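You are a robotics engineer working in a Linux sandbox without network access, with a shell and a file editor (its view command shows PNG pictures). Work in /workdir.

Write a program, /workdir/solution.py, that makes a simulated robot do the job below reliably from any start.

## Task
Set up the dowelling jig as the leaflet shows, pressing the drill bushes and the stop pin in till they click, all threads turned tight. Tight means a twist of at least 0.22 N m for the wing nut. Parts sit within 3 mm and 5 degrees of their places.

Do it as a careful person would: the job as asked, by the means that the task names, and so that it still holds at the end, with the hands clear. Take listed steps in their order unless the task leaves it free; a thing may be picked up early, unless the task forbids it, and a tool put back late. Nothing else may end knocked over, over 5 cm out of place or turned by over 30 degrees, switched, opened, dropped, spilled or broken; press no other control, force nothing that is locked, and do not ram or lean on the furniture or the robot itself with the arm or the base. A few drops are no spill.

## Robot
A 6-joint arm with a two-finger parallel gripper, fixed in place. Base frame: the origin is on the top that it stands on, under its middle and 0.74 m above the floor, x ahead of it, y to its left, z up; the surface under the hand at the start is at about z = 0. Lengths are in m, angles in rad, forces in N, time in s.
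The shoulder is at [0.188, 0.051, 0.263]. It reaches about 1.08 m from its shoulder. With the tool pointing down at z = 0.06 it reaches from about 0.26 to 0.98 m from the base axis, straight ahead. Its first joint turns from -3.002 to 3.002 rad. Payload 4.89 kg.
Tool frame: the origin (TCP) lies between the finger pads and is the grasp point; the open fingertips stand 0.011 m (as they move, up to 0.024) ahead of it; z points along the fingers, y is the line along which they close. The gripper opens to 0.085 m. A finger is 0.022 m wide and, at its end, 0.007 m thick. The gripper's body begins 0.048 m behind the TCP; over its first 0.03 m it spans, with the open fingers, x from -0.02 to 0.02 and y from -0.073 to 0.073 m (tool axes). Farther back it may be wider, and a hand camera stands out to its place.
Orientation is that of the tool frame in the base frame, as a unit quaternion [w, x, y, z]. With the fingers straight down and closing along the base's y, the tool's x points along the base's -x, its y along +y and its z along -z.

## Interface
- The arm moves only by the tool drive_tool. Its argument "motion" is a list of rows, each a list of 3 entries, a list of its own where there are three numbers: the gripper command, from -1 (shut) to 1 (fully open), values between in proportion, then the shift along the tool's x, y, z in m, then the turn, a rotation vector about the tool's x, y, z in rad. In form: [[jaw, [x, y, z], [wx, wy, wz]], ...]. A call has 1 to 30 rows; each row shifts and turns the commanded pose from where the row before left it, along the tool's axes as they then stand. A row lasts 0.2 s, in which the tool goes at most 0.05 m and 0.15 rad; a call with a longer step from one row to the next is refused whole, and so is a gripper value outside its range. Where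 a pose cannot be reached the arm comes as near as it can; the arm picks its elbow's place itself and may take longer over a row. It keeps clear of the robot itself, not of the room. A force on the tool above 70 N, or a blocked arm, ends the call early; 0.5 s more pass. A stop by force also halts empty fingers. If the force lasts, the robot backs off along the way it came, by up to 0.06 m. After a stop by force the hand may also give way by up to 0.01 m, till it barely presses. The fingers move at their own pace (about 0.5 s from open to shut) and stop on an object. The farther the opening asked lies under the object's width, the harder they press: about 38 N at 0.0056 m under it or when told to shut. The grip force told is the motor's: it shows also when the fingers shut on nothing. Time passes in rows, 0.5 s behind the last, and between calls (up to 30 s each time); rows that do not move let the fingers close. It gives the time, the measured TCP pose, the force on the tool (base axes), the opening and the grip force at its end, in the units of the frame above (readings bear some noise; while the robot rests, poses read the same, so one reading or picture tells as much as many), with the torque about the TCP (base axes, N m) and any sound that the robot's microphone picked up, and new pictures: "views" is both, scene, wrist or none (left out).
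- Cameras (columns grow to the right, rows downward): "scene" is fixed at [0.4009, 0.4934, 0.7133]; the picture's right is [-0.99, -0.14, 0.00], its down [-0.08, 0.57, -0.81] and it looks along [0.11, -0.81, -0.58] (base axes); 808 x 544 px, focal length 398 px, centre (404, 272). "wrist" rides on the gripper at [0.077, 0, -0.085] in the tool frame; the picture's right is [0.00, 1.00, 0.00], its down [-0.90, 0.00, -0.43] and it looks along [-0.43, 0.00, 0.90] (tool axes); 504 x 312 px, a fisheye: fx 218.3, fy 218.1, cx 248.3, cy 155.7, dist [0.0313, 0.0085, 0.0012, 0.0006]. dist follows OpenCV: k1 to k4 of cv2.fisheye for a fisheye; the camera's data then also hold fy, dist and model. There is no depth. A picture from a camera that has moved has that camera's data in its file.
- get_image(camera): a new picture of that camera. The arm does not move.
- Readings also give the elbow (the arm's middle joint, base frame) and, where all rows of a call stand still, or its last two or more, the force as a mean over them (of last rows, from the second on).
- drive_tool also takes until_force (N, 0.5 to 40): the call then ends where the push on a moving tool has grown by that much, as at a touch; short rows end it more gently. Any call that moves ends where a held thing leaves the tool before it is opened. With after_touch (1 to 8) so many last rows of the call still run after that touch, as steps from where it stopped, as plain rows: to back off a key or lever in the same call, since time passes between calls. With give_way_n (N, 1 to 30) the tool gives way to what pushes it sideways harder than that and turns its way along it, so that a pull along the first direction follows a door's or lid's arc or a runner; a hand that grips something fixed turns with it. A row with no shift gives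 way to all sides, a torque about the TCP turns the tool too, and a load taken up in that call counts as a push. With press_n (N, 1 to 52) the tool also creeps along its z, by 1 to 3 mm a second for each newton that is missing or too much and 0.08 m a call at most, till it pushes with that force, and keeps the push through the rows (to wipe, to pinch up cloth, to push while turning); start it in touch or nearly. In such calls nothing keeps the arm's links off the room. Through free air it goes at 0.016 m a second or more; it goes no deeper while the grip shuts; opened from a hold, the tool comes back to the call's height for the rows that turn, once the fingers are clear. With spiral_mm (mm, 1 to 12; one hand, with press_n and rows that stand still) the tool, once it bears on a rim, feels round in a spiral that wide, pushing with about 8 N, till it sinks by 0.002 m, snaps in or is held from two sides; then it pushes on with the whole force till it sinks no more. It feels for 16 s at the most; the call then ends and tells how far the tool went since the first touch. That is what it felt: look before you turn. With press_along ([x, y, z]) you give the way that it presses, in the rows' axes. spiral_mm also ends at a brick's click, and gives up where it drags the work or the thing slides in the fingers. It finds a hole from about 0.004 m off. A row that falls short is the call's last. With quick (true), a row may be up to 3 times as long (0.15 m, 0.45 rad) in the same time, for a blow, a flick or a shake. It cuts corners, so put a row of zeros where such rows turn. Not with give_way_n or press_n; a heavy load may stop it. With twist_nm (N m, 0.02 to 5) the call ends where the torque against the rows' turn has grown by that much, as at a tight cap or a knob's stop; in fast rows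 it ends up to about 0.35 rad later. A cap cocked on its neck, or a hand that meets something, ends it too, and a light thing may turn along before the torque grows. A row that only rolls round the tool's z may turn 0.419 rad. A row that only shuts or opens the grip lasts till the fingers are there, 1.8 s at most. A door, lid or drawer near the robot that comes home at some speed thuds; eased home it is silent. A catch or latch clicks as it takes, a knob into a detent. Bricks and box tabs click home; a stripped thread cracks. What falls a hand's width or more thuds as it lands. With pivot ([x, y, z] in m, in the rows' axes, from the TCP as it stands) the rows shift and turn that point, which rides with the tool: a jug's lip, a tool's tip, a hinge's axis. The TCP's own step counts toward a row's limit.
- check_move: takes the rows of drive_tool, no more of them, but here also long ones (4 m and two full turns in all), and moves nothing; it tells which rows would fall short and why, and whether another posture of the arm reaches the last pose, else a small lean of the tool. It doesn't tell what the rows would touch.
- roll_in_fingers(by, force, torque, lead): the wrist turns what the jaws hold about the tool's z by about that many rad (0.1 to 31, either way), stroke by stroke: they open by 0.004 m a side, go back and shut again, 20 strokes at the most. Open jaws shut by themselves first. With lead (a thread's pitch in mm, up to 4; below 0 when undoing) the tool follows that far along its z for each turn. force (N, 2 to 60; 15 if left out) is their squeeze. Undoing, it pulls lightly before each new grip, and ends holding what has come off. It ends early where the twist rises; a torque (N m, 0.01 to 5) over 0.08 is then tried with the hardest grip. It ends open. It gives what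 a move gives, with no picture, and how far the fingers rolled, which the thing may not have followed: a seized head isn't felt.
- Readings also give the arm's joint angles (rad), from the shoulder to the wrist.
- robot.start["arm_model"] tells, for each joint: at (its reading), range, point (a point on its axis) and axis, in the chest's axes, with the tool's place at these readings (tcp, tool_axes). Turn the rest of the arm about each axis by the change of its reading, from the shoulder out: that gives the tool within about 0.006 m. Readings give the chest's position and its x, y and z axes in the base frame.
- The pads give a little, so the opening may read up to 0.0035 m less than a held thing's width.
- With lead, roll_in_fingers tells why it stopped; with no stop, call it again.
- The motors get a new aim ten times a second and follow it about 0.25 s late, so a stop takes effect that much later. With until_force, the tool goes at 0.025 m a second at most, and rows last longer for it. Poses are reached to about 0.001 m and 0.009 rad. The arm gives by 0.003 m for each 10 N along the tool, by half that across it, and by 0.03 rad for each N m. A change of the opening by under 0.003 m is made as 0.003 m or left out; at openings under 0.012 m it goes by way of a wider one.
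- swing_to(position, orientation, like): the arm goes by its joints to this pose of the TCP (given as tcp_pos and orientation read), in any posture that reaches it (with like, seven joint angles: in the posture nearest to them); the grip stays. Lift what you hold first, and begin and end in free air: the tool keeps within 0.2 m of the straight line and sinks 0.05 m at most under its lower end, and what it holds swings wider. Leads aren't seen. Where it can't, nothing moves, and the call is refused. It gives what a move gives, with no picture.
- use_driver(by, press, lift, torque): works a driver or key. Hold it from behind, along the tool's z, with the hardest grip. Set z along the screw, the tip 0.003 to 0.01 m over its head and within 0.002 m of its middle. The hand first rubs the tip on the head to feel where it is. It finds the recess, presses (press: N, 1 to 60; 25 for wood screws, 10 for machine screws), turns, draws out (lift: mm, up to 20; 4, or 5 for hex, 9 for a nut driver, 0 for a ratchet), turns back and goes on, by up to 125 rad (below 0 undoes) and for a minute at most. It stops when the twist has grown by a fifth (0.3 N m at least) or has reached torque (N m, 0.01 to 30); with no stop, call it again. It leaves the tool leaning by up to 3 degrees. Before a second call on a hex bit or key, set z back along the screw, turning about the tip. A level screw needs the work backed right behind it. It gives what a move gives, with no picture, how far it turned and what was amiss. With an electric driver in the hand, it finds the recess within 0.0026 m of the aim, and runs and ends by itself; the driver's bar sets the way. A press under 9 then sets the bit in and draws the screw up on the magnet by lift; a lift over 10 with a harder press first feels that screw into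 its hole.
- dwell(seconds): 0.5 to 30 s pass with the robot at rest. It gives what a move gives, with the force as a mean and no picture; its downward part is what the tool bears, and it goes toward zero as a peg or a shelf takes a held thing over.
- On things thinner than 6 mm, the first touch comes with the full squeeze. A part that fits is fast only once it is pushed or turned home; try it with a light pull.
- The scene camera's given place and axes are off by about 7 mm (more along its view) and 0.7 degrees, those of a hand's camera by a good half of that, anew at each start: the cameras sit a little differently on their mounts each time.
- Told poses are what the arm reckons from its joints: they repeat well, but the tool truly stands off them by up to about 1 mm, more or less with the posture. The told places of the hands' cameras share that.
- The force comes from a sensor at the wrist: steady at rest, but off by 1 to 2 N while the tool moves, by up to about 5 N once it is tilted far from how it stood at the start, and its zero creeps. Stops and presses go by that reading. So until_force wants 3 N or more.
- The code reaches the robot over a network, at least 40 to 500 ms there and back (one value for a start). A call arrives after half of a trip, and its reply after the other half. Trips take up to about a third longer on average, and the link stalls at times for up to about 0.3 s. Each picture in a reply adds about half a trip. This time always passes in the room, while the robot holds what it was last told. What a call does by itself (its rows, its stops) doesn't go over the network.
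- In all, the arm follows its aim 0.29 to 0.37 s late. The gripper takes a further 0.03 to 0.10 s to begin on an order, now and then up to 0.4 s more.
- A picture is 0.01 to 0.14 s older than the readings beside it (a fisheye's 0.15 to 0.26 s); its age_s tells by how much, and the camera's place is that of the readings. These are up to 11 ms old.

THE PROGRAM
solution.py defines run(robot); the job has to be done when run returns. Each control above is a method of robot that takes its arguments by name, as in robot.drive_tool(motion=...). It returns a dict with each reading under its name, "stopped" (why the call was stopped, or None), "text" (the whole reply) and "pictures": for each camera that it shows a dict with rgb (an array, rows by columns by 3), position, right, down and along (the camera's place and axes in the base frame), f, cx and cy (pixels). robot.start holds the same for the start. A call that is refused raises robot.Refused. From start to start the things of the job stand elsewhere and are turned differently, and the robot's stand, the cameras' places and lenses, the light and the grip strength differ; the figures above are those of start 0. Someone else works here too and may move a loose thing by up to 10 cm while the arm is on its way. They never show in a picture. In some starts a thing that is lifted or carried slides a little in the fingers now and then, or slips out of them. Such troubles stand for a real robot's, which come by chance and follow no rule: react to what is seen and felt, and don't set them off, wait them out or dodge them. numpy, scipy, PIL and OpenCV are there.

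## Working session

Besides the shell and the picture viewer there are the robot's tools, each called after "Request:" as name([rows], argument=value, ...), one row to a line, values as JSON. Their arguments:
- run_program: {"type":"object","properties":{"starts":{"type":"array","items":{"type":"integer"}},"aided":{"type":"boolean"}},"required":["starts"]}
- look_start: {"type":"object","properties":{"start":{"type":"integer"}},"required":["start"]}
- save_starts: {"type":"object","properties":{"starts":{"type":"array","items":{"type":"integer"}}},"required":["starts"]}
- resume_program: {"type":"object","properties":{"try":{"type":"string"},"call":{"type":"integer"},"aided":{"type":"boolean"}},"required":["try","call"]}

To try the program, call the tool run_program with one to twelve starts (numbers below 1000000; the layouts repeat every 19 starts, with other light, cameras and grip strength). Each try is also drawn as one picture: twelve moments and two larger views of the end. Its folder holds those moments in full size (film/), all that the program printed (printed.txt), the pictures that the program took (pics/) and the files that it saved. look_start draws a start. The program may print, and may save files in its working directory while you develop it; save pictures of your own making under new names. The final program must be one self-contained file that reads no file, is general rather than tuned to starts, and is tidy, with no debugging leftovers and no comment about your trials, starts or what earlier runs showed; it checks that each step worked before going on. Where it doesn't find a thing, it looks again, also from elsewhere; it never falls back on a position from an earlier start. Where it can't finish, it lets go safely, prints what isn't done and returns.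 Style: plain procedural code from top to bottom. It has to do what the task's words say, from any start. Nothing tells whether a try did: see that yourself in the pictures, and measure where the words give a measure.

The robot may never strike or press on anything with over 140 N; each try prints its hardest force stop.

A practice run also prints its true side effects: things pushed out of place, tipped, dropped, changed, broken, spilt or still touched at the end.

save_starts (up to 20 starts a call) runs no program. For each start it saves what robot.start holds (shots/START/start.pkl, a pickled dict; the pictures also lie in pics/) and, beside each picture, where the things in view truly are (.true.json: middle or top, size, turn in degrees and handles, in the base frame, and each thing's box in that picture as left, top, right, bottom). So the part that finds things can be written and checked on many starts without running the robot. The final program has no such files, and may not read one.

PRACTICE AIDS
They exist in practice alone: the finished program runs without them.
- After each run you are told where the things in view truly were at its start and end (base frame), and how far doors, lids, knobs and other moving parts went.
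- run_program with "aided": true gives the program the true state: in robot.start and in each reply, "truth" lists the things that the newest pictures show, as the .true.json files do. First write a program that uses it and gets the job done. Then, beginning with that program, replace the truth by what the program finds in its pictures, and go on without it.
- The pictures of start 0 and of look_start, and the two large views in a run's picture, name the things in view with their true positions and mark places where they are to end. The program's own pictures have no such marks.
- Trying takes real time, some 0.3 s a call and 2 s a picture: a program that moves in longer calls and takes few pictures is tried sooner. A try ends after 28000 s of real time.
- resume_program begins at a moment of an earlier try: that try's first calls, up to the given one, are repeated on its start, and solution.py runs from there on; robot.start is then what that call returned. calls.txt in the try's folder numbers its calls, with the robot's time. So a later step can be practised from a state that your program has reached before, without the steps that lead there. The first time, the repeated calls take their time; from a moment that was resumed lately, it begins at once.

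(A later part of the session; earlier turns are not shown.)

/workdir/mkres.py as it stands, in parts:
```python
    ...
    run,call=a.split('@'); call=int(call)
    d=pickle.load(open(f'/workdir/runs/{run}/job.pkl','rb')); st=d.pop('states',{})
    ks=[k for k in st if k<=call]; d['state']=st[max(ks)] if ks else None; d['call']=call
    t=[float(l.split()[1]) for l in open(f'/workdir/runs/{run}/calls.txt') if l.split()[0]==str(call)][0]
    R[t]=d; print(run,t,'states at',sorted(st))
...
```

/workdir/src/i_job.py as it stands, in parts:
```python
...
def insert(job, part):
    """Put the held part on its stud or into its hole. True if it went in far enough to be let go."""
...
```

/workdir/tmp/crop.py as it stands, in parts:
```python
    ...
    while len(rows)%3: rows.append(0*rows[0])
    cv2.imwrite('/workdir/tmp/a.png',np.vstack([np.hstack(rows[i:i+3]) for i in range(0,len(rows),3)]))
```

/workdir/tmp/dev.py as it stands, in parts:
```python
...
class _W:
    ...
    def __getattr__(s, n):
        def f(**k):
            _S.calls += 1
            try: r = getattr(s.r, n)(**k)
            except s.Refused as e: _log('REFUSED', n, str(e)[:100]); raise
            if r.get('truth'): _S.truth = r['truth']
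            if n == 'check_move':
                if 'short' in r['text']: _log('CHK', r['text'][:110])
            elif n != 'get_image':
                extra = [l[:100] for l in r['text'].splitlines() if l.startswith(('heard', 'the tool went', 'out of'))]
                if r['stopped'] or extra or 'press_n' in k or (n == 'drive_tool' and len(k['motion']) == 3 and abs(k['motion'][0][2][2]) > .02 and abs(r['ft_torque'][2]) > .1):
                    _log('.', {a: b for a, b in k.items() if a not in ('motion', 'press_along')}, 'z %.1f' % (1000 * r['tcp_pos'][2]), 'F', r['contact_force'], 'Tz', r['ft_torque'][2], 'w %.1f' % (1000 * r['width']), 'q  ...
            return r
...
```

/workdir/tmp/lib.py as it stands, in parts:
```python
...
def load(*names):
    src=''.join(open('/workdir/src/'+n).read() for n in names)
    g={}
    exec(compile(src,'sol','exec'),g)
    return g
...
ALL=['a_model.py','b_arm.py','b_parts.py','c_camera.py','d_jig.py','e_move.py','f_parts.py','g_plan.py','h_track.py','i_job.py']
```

```bash
cd /workdir; cat > pl.sh <<'E'
#!/bin/sh
# short form of a try's log
sed -e 's/stopped in row \([0-9]*\): the force on the tool changed by as much as was asked/TOUCH r\1/' -e 's/stopped in row [0-9]*: it sank and bears again, or is held from two sides the tool went since the first touch:/SANK/' -e 's/stopped in row \([0-9]*\): the torque grew by the amount asked/TWIST r\1/' -e "s/'until_force'/uf/" -e "s/'press_n'/pn/" -e "s/, 'spiral_mm'/ sp/" -e 's/true tilt/tt/' runs/$1/printed.txt | cut -c1-${2:-170}
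E
chmod +x pl.sh; ./pl.sh 016_start4 | tail -n +12
```

```text
 424   686s    . {uf: 5} z 98.5 F [-0.2, -0.6, 0.9] Tz 0.01 w 42.0 q -1.48 TOUCH r8
 424   688s   insert wing nut True J[109.8  23.4  82.7] tilt 0 | err [-0.5 -0.4  0.7] tt 0 dyaw 0.3 
 478   820s    . {'twist_nm': 0.12} z 99.1 F [-0.8, 1.0, 2.9] Tz -0.2 w 42.0 q 1.43 TWIST r14
 479   825s   run_down wing nut True J[110.  24.  75.] tilt 0 | err [-0.7 -1.   0. ] tt 0 dyaw -0.7 
 482   828s    . {uf: 4} z 108.4 F [0.2, -0.1, 0.9] Tz 0.01 w 32.1 q 1.42 TOUCH r9
 482   830s   bears_on_bar wing nut True J[110.  24.  75.] tilt 0 | err [-0.7 -1.   0. ] tt 0 dyaw -0.7 
 497   854s    . {} z 91.9 F [0.8, 3.6, 0.9] Tz 0.17 w 24.9 q 0.57 
 498   856s    . {} z 91.8 F [2.9, 5.8, 0.9] Tz 0.24 w 25.2 q 0.60 
 499   857s    . {} z 91.9 F [3.0, 4.0, 0.4] Tz 0.28 w 25.5 q 0.62 
 500   858s    . {} z 91.9 F [3.6, 4.4, 1.0] Tz 0.29 w 25.5 q 0.64 
 501   860s    . {} z 91.9 F [4.0, 4.3, 0.4] Tz 0.33 w 25.5 q 0.67 
 502   861s    . {} z 91.9 F [3.9, 4.7, 1.2] Tz 0.34 w 25.5 q 0.69 
 503   862s    . {} z 91.8 F [4.0, 1.4, 0.5] Tz 0.32 w 23.1 q 0.72 
 504   864s    . {} z 91.8 F [4.0, 1.0, 0.8] Tz 0.46 w 23.7 q 0.74 
 505   865s    . {} z 91.8 F [4.1, 0.9, 0.9] Tz 0.52 w 23.7 q 0.76 
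 506   866s    . {} z 91.8 F [0.3, 0.9, 0.4] Tz 0.01 w 24.0 q 0.61 stopped in row 1: the held thing left the tool
 506   868s   tighten wing nut True J[110.  24.  75.] tilt 0 | err [-0.7 -1.   0. ] tt 0 dyaw 1.4 
 508   871s  fit wing nut True J[110.  24.  75.] tilt 0 | err [-0.7 -1.   0. ] tt 0 dyaw 1.4 
 508   871s  > fit red bush
 518   881s   inspect red bush True J[188.6 102.2  12. ] tilt 90 | err [-1.1 -0.4 -0. ] tt 90 sc 0.57
 518   881s   plan_grasp red bush direct True hold 0 tilt 30/60 open 12  
 529   896s   pick red bush True J[188.2 102.1  71.9] tilt 90 | err [-0.7 -0.3 -0.1] tt 90 sc 0.59
 537   906s    measure_in_hand red bush None J[-48.3  24.   96.1] tilt 0 | err [-0.4  0.2  1.1] tt 1 sc [0.51, 0.58, 0.55]
 539   908s    . {uf: 5} z 98.6 F [2.5, -1.6, -1.2] Tz 0.06 w 24.0 q -0.17 TOUCH r7
 540   910s    . {pn: 8 sp: 4} z 84.7 F [14.6, 1.3, 6.2] Tz 0.2 w 23.7 q -0.19  the tool went since the first touch: [-0.0023, 0.0009, -0.0008]
 540   930s   insert red bush True J[-46.6  22.4  66.1] tilt 3 | err [-1.1  0.9  0.1] tt 5 
 545   936s   measure_on_seat red bush True J[-48.1  23.   60. ] tilt 0 | err [ 0.4  0.3 -1. ] tt 0 sc 0.49
 550   942s    . {uf: 5} z 101.0 F [0.2, 0.5, 1.8] Tz 0.01 w 0.0 q 0.05 TOUCH r23
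 551   948s    . {pn: 15} z 100.7 F [-1.9, 2.5, 14.8] Tz 0.0 w 0.0 q 0.05 
 552   949s    . {pn: 28} z 99.7 F [-6.1, 6.2, 27.0] Tz 0.02 w 0.0 q 0.05  heard: snap
 554   954s   press_home red bush True J[-48.1  23.   60. ] tilt 0 | err [ 0.4  0.3 -0. ] tt 0 
 554   954s  fit red bush True J[-48.1  23.   60. ] tilt 0 | err [ 0.4  0.3 -0. ] tt 0 
 554   954s  > fit yellow bush
 566   966s   inspect yellow bush True J[ 167.3 -254.4   13. ] tilt 90 | err [-0.6  0.2  0. ] tt 90 sc 0.54
 566   966s   plan_grasp yellow bush direct True hold 0 tilt 30/60 open 12  
 577   983s   pick yellow bush True J[ 167.4 -254.7   73.4] tilt 90 | err [ 0.3 -0.4 -0.6] tt 90 sc 0.56
 585   992s    measure_in_hand yellow bush None J[ 0.  23.8 95.9] tilt 0 | err [-0.7  0.4  0.9] tt 0 sc [0.18, 0.3, 0.36]
 587   993s    . {uf: 5} z 98.4 F [2.6, -2.3, -0.5] Tz -0.09 w 26.1 q 0.22 TOUCH r7
 588   995s    . {pn: 8 sp: 4} z 85.6 F [0.7, -1.2, 1.6] Tz -0.02 w 26.1 q 0.22 SANK [0.0, 0.0002, -0.013]
 588   999s   insert yellow bush True J[ 0.1 23.1 66.5] tilt 1 | err [-0.8  0.1  0.5] tt 0 
 593  1005s   measure_on_seat yellow bush True J[-0.4 23.7 59.6] tilt 0 | err [-0.3 -0.5 -2.4] tt 0 sc 0.41
 598  1011s    . {uf: 5} z 101.1 F [0.8, 0.1, 1.3] Tz 0.02 w 0.0 q -0.01 TOUCH r23
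 599  1016s    . {pn: 15} z 100.9 F [-2.2, 0.4, 15.2] Tz 0.02 w 0.0 q -0.01 
 600  1018s    . {pn: 28} z 100.8 F [-5.1, 2.7, 27.3] Tz 0.02 w 0.0 q -0.01 
 601  1019s    . {pn: 40} z 99.9 F [-8.7, 9.3, 40.8] Tz 0.02 w 0.0 q -0.01  heard: snap
 603  1024s   press_home yellow bush True J[-0.4 23.7 59.6] tilt 0 | err [ 0.7 -0.5 -0.4] tt 0 
 603  1024s  fit yellow bush True J[-0.4 23.7 59.6] tilt 0 | err [ 0.7 -0.5 -0.4] tt 0 
 603  1024s  > fit blue bush
 613  1035s   inspect blue bush True J[  51.1 -236.3   16. ] tilt 0 | err [-0.3 -0.7  0. ] tt 0 sc 0.51
 613  1035s   plan_grasp blue bush direct True hold 0 tilt 0/0 open 12  
 624  1053s   pick blue bush True J[  51.5 -236.6   75.9] tilt 0 | err [-0.7 -0.3 -0.1] tt 0 sc 0.55
 630  1057s    measure_in_hand blue bush None J[48.1 23.4 96.1] tilt 0 | err [-0.8 -0.3  0.1] tt 0 sc [0.33, 0.41, 0.43]
 632  1058s    . {uf: 5} z 104.8 F [-0.4, 0.8, 1.4] Tz 0.0 w 27.9 q 2.54 TOUCH r7
 633  1060s    . {pn: 8 sp: 4} z 87.5 F [-0.5, 0.3, 1.6] Tz 0.02 w 27.9 q 2.55 SANK [-0.0003, 0.0005, -0.0171]
 633  1064s   insert blue bush True J[48.3 22.8 61.3] tilt 0 | err [-0.9  0.3 -0.7] tt 0 
 638  1070s   measure_on_seat blue bush True J[45.8 24.6 64.9] tilt 0 | err [ 1.5 -1.5  2.9] tt 0 sc 0.44
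 643  1077s    . {uf: 5} z 101.0 F [0.0, 0.6, 1.4] Tz 0.03 w 0.0 q -0.07 TOUCH r23
 644  1082s    . {pn: 15} z 99.9 F [-3.0, 3.9, 13.6] Tz 0.01 w 0.0 q -0.07  heard: snap
 646  1087s   press_home blue bush True J[45.8 24.6 64.9] tilt 0 | err [ 2.5 -1.5  4.9] tt 0 
 646  1087s  fit blue bush True J[45.8 24.6 64.9] tilt 0 | err [ 2.5 -1.5  4.9] tt 0 
 646  1087s  > fit stop pin
 656  1098s   inspect stop pin True J[342.4 -24.7   9. ] tilt 90 | err [-0.2  0.2 -0. ] tt 90 sc 0.48
 656  1098s   plan_grasp stop pin direct True hold 0 tilt 30/60 open 12  
 666  1112s    . {uf: 5} z 25.7 F [-0.4, 0.5, 0.7] Tz 0.01 w 30.0 q -2.98 TOUCH r19
 669  1120s   pick stop pin True J[341.9 -25.   69.1] tilt 90 | err [-0.7 -0.5  0.1] tt 90 sc 0.47
 677  1132s    measure_in_hand stop pin None J[-59.6 -33.1  52.8] tilt 0 | err [-0.2  0.4  0.8] tt 0 sc [0.23, 0.3, 0.3]
 679  1133s    . {uf: 5} z 57.1 F [1.6, -1.5, 0.9] Tz -0.08 w 18.0 q -2.51 TOUCH r7
 680  1135s    . {pn: 8 sp: 4} z 48.2 F [0.9, -2.7, 1.6] Tz -0.09 w 18.0 q -2.52 SANK [0.0012, 0.0015, -0.0061]
 687  1149s    measure_in_hand stop pin None J[-60.2 -33.6  52.7] tilt 0 | err [ 0.4 -0.1 -0.3] tt 1 sc [0.17, 0.18, 0.24]
 689  1151s    . {uf: 5} z 56.8 F [1.4, -2.0, 1.3] Tz 0.02 w 18.0 q -2.51 TOUCH r7
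 690  1152s    . {pn: 8 sp: 4} z 49.5 F [3.0, -2.3, 1.4] Tz -0.13 w 18.0 q -2.52 SANK [0.0002, 0.0009, -0.0074]
 697  1160s    measure_in_hand stop pin None J[-60.3 -32.9  52.9] tilt 0 | err [-0.5  0.2 -0.1] tt 1 sc [0.25, 0.22, 0.26]
 699  1162s    . {uf: 5} z 56.7 F [2.5, -1.5, 0.4] Tz -0.08 w 18.0 q -2.49 TOUCH r7
 700  1164s    . {pn: 8 sp: 4} z 49.6 F [2.3, -1.9, 1.6] Tz -0.15 w 18.0 q -2.50 SANK [0.0005, 0.0008, -0.0073]
 707  1172s    measure_in_hand stop pin None J[-59.8 -32.8  53. ] tilt 0 | err [0.  0.1 0. ] tt 1 sc [0.23, 0.31, 0.32]
 709  1173s    . {uf: 5} z 56.8 F [2.2, -1.2, 1.4] Tz -0.05 w 18.0 q -2.50 TOUCH r7
 710  1175s    . {pn: 8 sp: 4} z 49.5 F [1.6, -2.3, 2.2] Tz -0.05 w 18.0 q -2.51 SANK [0.0002, 0.0009, -0.0072]
 711  1179s   insert stop pin False J[-60.1 -33.2  53.1] tilt 1 | err [-0.7 -0.5  0.1] tt 0 
 717  1186s    . {uf: 4} z 26.6 F [-0.3, -0.4, 1.4] Tz 0.05 w 18.0 q -2.24 TOUCH r12
 720  1194s   set_down stop pin None J[ -29.9 -230.2    8.8] tilt 90 | err [-1.3  0.5 -0.2] tt 90 
 730  1204s   inspect stop pin True J[ -30.3 -229.5    9. ] tilt 90 | err [-0.9 -0.3  0. ] tt 90 sc 0.43
 730  1204s   plan_grasp stop pin direct True hold 0 tilt 30/60 open 12  
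 739  1214s    . {uf: 5} z 25.3 F [-0.2, 0.6, 0.8] Tz 0.04 w 30.3 q -2.24 TOUCH r19
 742  1222s   pick stop pin True J[ -30.3 -229.2   69.1] tilt 90 | err [ 0.1 -0.6  0.1] tt 90 sc 0.44
 748  1229s    measure_in_hand stop pin None J[-60.  -33.   53.6] tilt 0 | err [-0.8  0.3  0.6] tt 1 sc [0.25, 0.28, 0.26]
 750  1230s    . {uf: 5} z 54.2 F [1.6, -1.1, 1.4] Tz -0.12 w 18.0 q -2.51 TOUCH r6
 751  1232s    . {pn: 8 sp: 4} z 46.4 F [1.4, -1.9, 2.5] Tz -0.08 w 18.0 q -2.52 SANK [0.0002, 0.0012, -0.0075]
 758  1240s    measure_in_hand stop pin None J[-60.1 -33.6  53. ] tilt 0 | err [-0.6 -0.1  1. ] tt 0 sc [0.23, 0.3, 0.3]
 760  1241s    . {uf: 5} z 54.2 F [0.9, -1.3, 0.7] Tz -0.01 w 18.0 q -2.52 TOUCH r6
 761  1243s    . {pn: 8 sp: 4} z 46.6 F [2.0, -2.3, 1.6] Tz -0.02 w 18.0 q -2.52 SANK [0.0002, 0.0005, -0.0071]
 761  1246s   insert stop pin True J[-60.1 -34.   29.4] tilt 1 | err [-0.7  0.3  1.4] tt 1 
 771  1256s   measure_on_seat stop pin True J[-59.8 -35.6  26.8] tilt 0 | err [-0.9  1.9 -1.2] tt 1 sc 0.3
 777  1267s    . {uf: 5} z 71.1 F [0.8, -0.1, 2.1] Tz 0.04 w 0.0 q 0.40 TOUCH r21
 778  1272s    . {pn: 15} z 70.3 F [-1.8, 2.0, 14.5] Tz 0.04 w 0.0 q 0.40 
 779  1274s    . {pn: 28} z 65.6 F [-7.0, 5.9, 27.9] Tz 0.03 w 0.0 q 0.40  heard: snap
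 781  1278s   press_home stop pin True J[-59.8 -35.6  26.8] tilt 0 | err [-0.9  1.9  3.8] tt 0 
 781  1278s  fit stop pin True J[-59.8 -35.6  26.8] tilt 0 | err [-0.9  1.9  3.8] tt 0 
The jig is set up.
real 758 s
```

```bash
cd /workdir; ./pl.sh 017_start0
```

```text
 495   718s  > fit wing nut
 505   728s   inspect wing nut True J[-262.3 -131.9    7.5] tilt 123 | err [-1.3 -0.2 -0.5] tt 122 dyaw 1.1 sc 0.6
 505   728s   plan_grasp wing nut direct False hold 0 tilt 33/90 open 12  
 514   738s    . {uf: 5} z 22.4 F [-2.2, 0.5, 1.9] Tz 0.09 w 54.0 q 0.48 TOUCH r19
 517   747s   pick wing nut True J[-261.5 -132.    67.3] tilt 123 | err [-1.  -0.1  0.3] tt 122 dyaw 0.8 sc 0.65
 523   754s    . {uf: 4} z 23.3 F [3.4, 1.0, 1.1] Tz 0.5 w 42.0 q 0.37 TOUCH r12
 526   762s   set_down wing nut None J[ -90.5 -229.7   15.1] tilt 31 | err [-3.3 11.   4.1] tt 0 dyaw 2.2 
 536   773s   inspect wing nut True J[ -93. -218.   11.] tilt 0 | err [-0.8 -0.6  0. ] tt 0 dyaw -0.4 sc 0.46
 536   773s   plan_grasp wing nut direct True hold 0 tilt 0/0 open 12  
 547   791s   pick wing nut True J[ -92.8 -218.2   71.5] tilt 0 | err [-0.  -0.4  0.5] tt 0 dyaw -0.0 sc 0.49
 553   796s    measure_in_hand wing nut None J[109.8  23.9 105.3] tilt 0 | err [ 0.1 -0.2  0.3] tt 0 dyaw 0.2 sc [0.29, 0.29, 0.28]
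 555   797s    . {uf: 5} z 100.6 F [-0.5, 0.1, 1.0] Tz 0.01 w 42.0 q 1.02 TOUCH r8
 555   799s   insert wing nut True J[109.3  23.4  82.8] tilt 0 | err [-0.4  0.3  0.8] tt 0 dyaw 0.2 
 609   929s    . {'twist_nm': 0.12} z 99.7 F [1.8, -0.1, 0.1] Tz -0.15 w 42.0 q 0.79 TWIST r14
 610   935s   run_down wing nut True J[110.  24.  75.] tilt 0 | err [-1.1 -0.3  0. ] tt 0 dyaw -1.3 
 613   938s    . {uf: 4} z 108.5 F [-0.3, 1.2, 1.2] Tz 0.0 w 32.1 q 0.78 TOUCH r9
 613   940s   bears_on_bar wing nut True J[110.  24.  75.] tilt 0 | err [-1.1 -0.3  0. ] tt 0 dyaw -1.3 
 633   971s    . {} z 91.4 F [-1.0, 0.3, 0.6] Tz 0.16 w 24.9 q 0.13 
 641   983s    . {} z 91.8 F [-0.7, -0.3, -0.2] Tz 0.11 w 24.3 q 0.45 
 642   984s    . {} z 91.7 F [-1.8, 0.9, 0.3] Tz 0.34 w 25.5 q 0.49 
 643   986s    . {} z 91.7 F [-1.2, 0.2, 0.3] Tz 0.59 w 26.1 q 0.50 
 644   988s    . {} z 91.6 F [-1.3, 3.8, 1.0] Tz 0.84 w 26.1 q 0.52 
 645   989s    . {} z 91.6 F [0.1, -0.2, 0.1] Tz -0.01 w 24.3 q 0.37 stopped in row 1: the held thing left the tool
 645   990s   tighten wing nut True J[110.  24.  75.] tilt 0 | err [-1.1 -0.3  0. ] tt 0 dyaw -2.0 
 647   994s  fit wing nut True J[110.  24.  75.] tilt 0 | err [-1.1 -0.3  0. ] tt 0 dyaw -2.0 
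 647   994s  > fit red bush
 657  1004s   inspect red bush True J[  52.1 -172.4   12. ] tilt 90 | err [-0.7  0.3 -0. ] tt 90 sc 0.49
 657  1004s   plan_grasp red bush direct True hold 0 tilt 30/60 open 12  
 668  1020s   pick red bush True J[  52.8 -172.1   71.8] tilt 90 | err [-0.4 -0.  -0.2] tt 90 sc 0.52
 675  1031s    measure_in_hand red bush None J[-48.3  23.9  96.4] tilt 0 | err [-0.8  0.3  0.4] tt 1 sc [0.44, 0.54, 0.54]
 677  1035s   insert red bush True J[-48.2  23.8  67.6] tilt 0 | err [-0.9  0.4  0.6] tt 1 
 682  1040s   measure_on_seat red bush True J[-46.8  22.8  60. ] tilt 0 | err [-1.3  1.4 -2. ] tt 0 sc 0.35
 687  1047s    . {uf: 5} z 101.1 F [-0.6, 0.4, 0.9] Tz 0.02 w 0.0 q -0.07 TOUCH r23
 688  1052s    . {pn: 15} z 100.8 F [-3.9, 2.8, 15.4] Tz 0.01 w 0.0 q -0.07 
 689  1053s    . {pn: 28} z 99.9 F [-7.6, 4.5, 27.8] Tz 0.01 w 0.0 q -0.07  heard: snap
 691  1058s   press_home red bush True J[-46.8  22.8  60. ] tilt 0 | err [-1.3  1.4 -0. ] tt 0 
 691  1058s  fit red bush True J[-46.8  22.8  60. ] tilt 0 | err [-1.3  1.4 -0. ] tt 0 
 691  1058s  > fit yellow bush
 701  1068s   inspect yellow bush True J[ 122.1 -183.9   13. ] tilt 90 | err [-0.8  0.6 -0. ] tt 90 sc 0.54
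 701  1068s   plan_grasp yellow bush direct False hold 0 tilt 0/90 open 12  
 712  1086s   pick yellow bush True J[ 122.  -183.4   72.8] tilt 90 | err [-0.7  0.1 -0.2] tt 90 sc 0.55
 718  1090s    . {uf: 4} z 31.4 F [-0.2, -0.5, 0.7] Tz 0.0 w 26.1 q -0.16 TOUCH r12
 721  1098s   set_down yellow bush None J[ -30.1 -229.6   12.8] tilt 90 | err [-0.7  1.7 -0.2] tt 90 
 731  1109s   inspect yellow bush True J[ -29.7 -227.6   13. ] tilt 90 | err [-1.1 -0.3  0. ] tt 90 sc 0.54
 731  1109s   plan_grasp yellow bush direct True hold 0 tilt 45/45 open 12  
 742  1128s   pick yellow bush True J[ -29.4 -228.    72.9] tilt 90 | err [-1.5 -0.8 -0.1] tt 90 sc 0.55
 750  1138s    measure_in_hand yellow bush None J[ 0.4 24.  96.1] tilt 0 | err [-0.4  0.1  1.1] tt 0 sc [0.32, 0.4, 0.4]
 752  1142s   insert yellow bush True J[ 0.5 24.2 69.8] tilt 0 | err [-0.5 -0.1  0.8] tt 1 
 757  1147s   measure_on_seat yellow bush True J[ 2.1 23.3 70.4] tilt 0 | err [-2.1  0.8  8.4] tt 0 sc 0.51
 762  1156s    . {uf: 5} z 101.1 F [-0.5, 0.1, 1.3] Tz 0.01 w 0.0 q -0.12 TOUCH r23
 763  1162s    . {pn: 15} z 100.9 F [-3.4, 2.4, 13.5] Tz 0.01 w 0.0 q -0.12 
 764  1163s    . {pn: 28} z 99.9 F [-7.3, 4.3, 26.7] Tz 0.01 w 0.0 q -0.12  heard: snap
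 766  1168s   press_home yellow bush True J[ 2.1 23.3 70.4] tilt 0 | err [-2.1  0.8 10.4] tt 0 
 766  1168s  fit yellow bush True J[ 2.1 23.3 70.4] tilt 0 | err [-2.1  0.8 10.4] tt 0 
 766  1168s  > fit blue bush
 778  1180s   inspect blue bush True J[188.2 -60.6  16. ] tilt 0 | err [-0.5  0.1  0. ] tt 0 sc 0.48
 778  1180s   plan_grasp blue bush direct True hold 0 tilt 0/0 open 12  
 789  1200s   pick blue bush True J[188.6 -61.   76. ] tilt 0 | err [-0.9 -0.5  0. ] tt 0 sc 0.51
 795  1203s    measure_in_hand blue bush None J[55.7 23.8 89. ] tilt 9 | err [-7.7  0.1 -7. ] tt 0 sc [0.25, 0.37, 0.39]
 797  1205s    . {uf: 5} z 105.7 F [-0.4, -0.1, 1.1] Tz -0.01 w 27.3 q 2.39 TOUCH r11
 798  1208s    . {pn: 8 sp: 4} z 88.6 F [-0.7, -0.6, 2.3] Tz -0.01 w 26.7 q 2.39 SANK [-0.0048, 0.0012, -0.0172]
 798  1219s   insert blue bush True J[53.  23.1 54.1] tilt 1 | err [-6.  -0.1 -9.9] tt 1 
 803  1225s   measure_on_seat blue bush True J[45.5 24.1 67.3] tilt 0 | err [ 2.4 -0.1  5.3] tt 0 sc 0.43
 808  1233s    . {uf: 5} z 101.2 F [-0.5, 0.0, 1.5] Tz 0.01 w 0.0 q 0.08 TOUCH r23
 809  1238s    . {pn: 15} z 99.9 F [-4.3, 3.1, 15.2] Tz 0.01 w 0.0 q 0.08  heard: snap
 811  1242s   press_home blue bush True J[45.5 24.1 67.3] tilt 0 | err [ 2.4 -0.1  7.3] tt 0 
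 811  1242s  fit blue bush True J[45.5 24.1 67.3] tilt 0 | err [ 2.4 -0.1  7.3] tt 0 
 811  1242s  > fit stop pin
 821  1253s   inspect stop pin True J[ 76. 105.   9.] tilt 90 | err [-0.8 -0.2  0. ] tt 90 sc 0.43
 821  1253s   plan_grasp stop pin direct False hold 3 tilt 0/90 open 12  
 833  1275s   pick stop pin True J[ 76.1 104.4  68.4] tilt 90 | err [0.1 0.4 0.4] tt 90 sc 0.37
 841  1282s    . {uf: 4} z 26.2 F [-0.6, 0.4, 0.6] Tz 0.0 w 38.4 q -2.14 TOUCH r12
 844  1290s   set_down stop pin None J[ -30.4 -230.     8.8] tilt 90 | err [-0.4 -2.8 -0.2] tt 90 
 854  1299s   inspect stop pin True J[ -29.5 -231.8    9. ] tilt 90 | err [-1.4 -1.1  0. ] tt 90 sc 0.4
 854  1299s   plan_grasp stop pin direct True hold 0 tilt 30/60 open 12  
 863  1311s    . {uf: 5} z 25.7 F [-1.3, 0.3, 2.0] Tz -0.04 w 30.3 q -0.22 TOUCH r19
 866  1319s   pick stop pin True J[ -29.2 -231.9   68.8] tilt 90 | err [-1.6  0.  -0.2] tt 90 sc 0.41
 872  1326s    measure_in_hand stop pin None J[-60.1 -33.2  53.1] tilt 0 | err [-0.1 -0.6  1.1] tt 0 sc [0.16, 0.34, 0.34]
 874  1327s    . {uf: 5} z 54.4 F [-0.1, 0.5, -0.4] Tz 0.28 w 17.7 q -0.43 TOUCH r6
 875  1329s    . {pn: 8 sp: 4} z 47.3 F [-0.8, 0.9, 0.1] Tz 0.23 w 17.7 q -0.42 SANK [0.0012, -0.0003, -0.0072]
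 882  1338s    measure_in_hand stop pin None J[-63.5 -34.6  49.5] tilt 19 | err [ 3.3  1.8 -2.5] tt 0 sc [0.15, 0.36, 0.36]
 882  1338s   insert stop pin False J[-63.5 -34.6  49.5] tilt 19 | err [ 3.3  1.8 -2.5] tt 0 
 888  1345s    . {uf: 4} z 33.1 F [-0.8, -0.3, 1.6] Tz -0.01 w 17.7 q -0.17 TOUCH r11
 891  1352s   set_down stop pin None J[ -59.1 -230.    13.2] tilt 90 | err [8.3 0.3 4.2] tt 90 
 901  1363s   inspect stop pin True J[ -50.  -229.1    9. ] tilt 90 | err [-0.8 -0.7  0. ] tt 90 sc 0.44
 901  1363s   plan_grasp stop pin direct True hold 0 tilt 30/60 open 12  
 910  1375s    . {uf: 5} z 25.4 F [-0.4, 0.0, 3.3] Tz -0.03 w 30.3 q -0.21 TOUCH r19
 913  1383s   pick stop pin True J[ -49.3 -229.1   68.5] tilt 90 | err [-1.5 -0.7  0.5] tt 90 sc 0.44
 919  1390s    measure_in_hand stop pin None J[-60.3 -33.3  52.4] tilt 0 | err [ 0.1 -0.4  0.4] tt 0 sc [0.21, 0.34, 0.34]
 921  1391s    . {uf: 5} z 53.1 F [2.6, 0.2, -1.3] Tz 0.16 w 18.0 q -0.44 TOUCH r6
 922  1393s    . {pn: 8 sp: 4} z 45.5 F [-0.8, -0.5, 0.7] Tz 0.18 w 17.7 q -0.41 SANK [0.0001, -0.0002, -0.0054]
 922  1404s   insert stop pin True J[-60.5 -32.6  28.8] tilt 2 | err [-0.7 -0.1  0.8] tt 1 
 934  1417s   measure_on_seat stop pin True J[-57.7 -32.2  24.2] tilt 0 | err [-3.5 -0.6 -3.8] tt 1 sc 0.27
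 941  1428s    . {uf: 5} z 71.1 F [-1.0, 0.1, 1.2] Tz 0.0 w 0.0 q 0.56 TOUCH r21
 942  1433s    . {pn: 15} z 70.8 F [-2.9, 1.6, 15.2] Tz 0.0 w 0.0 q 0.56 
 943  1435s    . {pn: 28} z 65.5 F [-2.8, 1.4, 17.9] Tz 0.0 w 0.0 q 0.56  heard: snap
 945  1440s   press_home stop pin True J[-57.7 -32.2  24.2] tilt 0 | err [-3.5 -0.6  1.2] tt 0 
 945  1440s  fit stop pin True J[-57.7 -32.2  24.2] tilt 0 | err [-3.5 -0.6  1.2] tt 0 
The jig is set up.
real 1126 s
```

View /workdir/runs/017_start0/film.png

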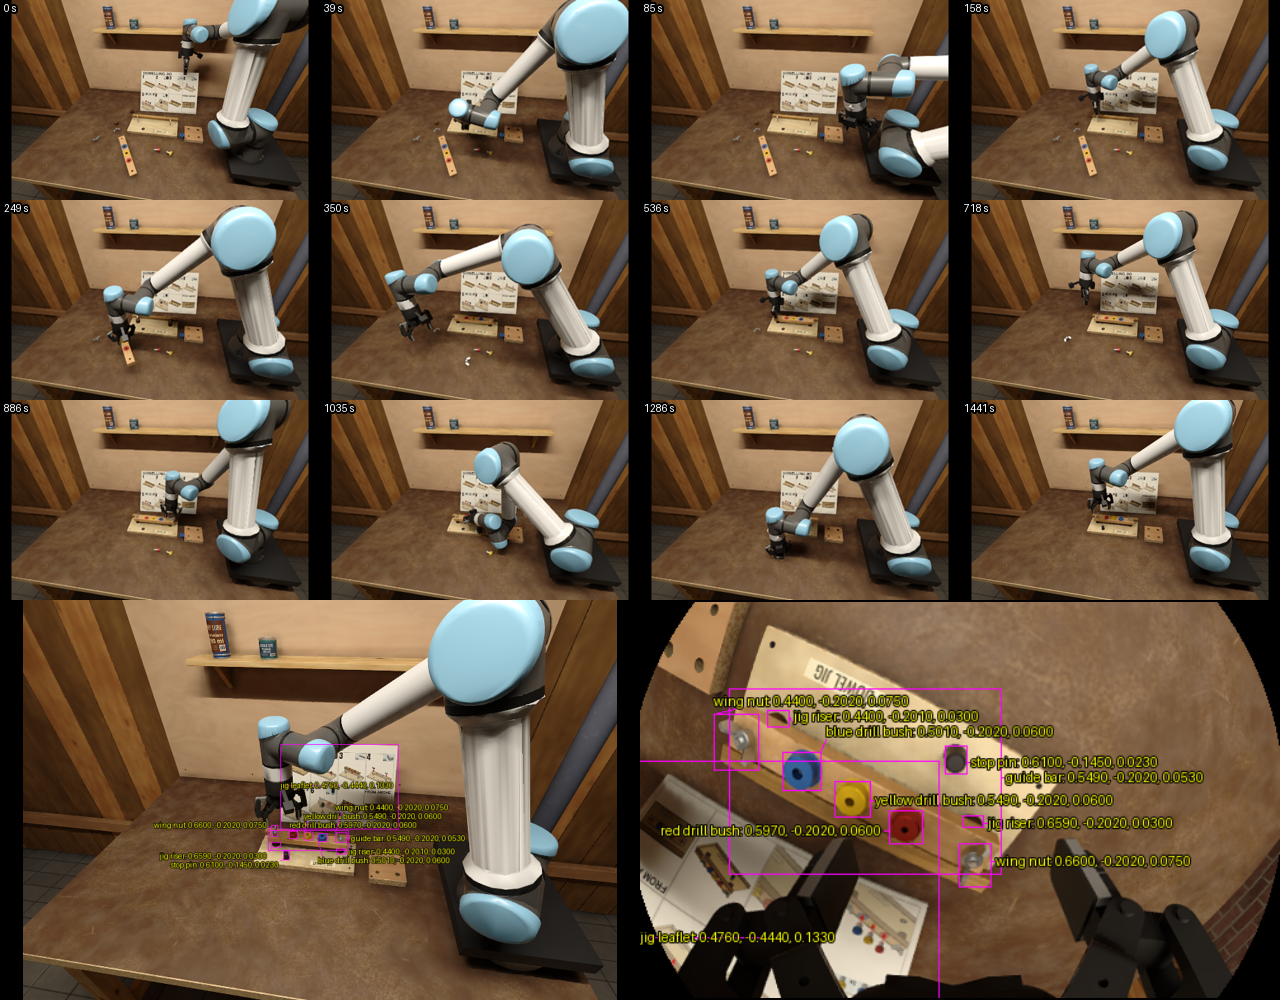

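```bash
cd /workdir; cat > tmp/t_ih.py <<'E'
import sys,json,pickle,glob,os; sys.path.insert(0,'tmp')
from lib import *
g=load(*ALL); globals().update(g)
out=[]
for run in ['016_start4','017_start0']:
    d=pickle.load(open(f'runs/{run}/job.pkl','rb'))
    fs=sorted(glob.glob(f'runs/{run}/pics/*_wrist.json'),key=lambda f:int(os.path.basename(f).split('_')[0]))
    calls=[int(l.split()[0]) for l in open(f'runs/{run}/calls.txt') if 'get_image' in l][-len(fs):]
    want={int(l.split()[0]) for l in open(f'runs/{run}/printed.txt') if 'measure_in_hand' in l}
    for f,c in zip(fs,calls):
        if c in want:
            im=cv2.imread(f[:-4]+'png')[170:290,188:308]; im=cv2.resize(np.uint8(np.clip(im*1.4,0,255)),(315,315),interpolation=cv2.INTER_CUBIC); cv2.putText(im,run[:3]+' %d'%c,(5,20),0,.6,(0,255,0),1); out.append(im)
out=[out[i] for i in (0,1,2,3,4,8,10,11,12,13,14,15)]
cv2.imwrite('tmp/a.png',np.vstack([np.hstack(out[i:i+4]) for i in range(0,12,4)]))
E
python3 tmp/t_ih.py
```

```text
(no output)
```

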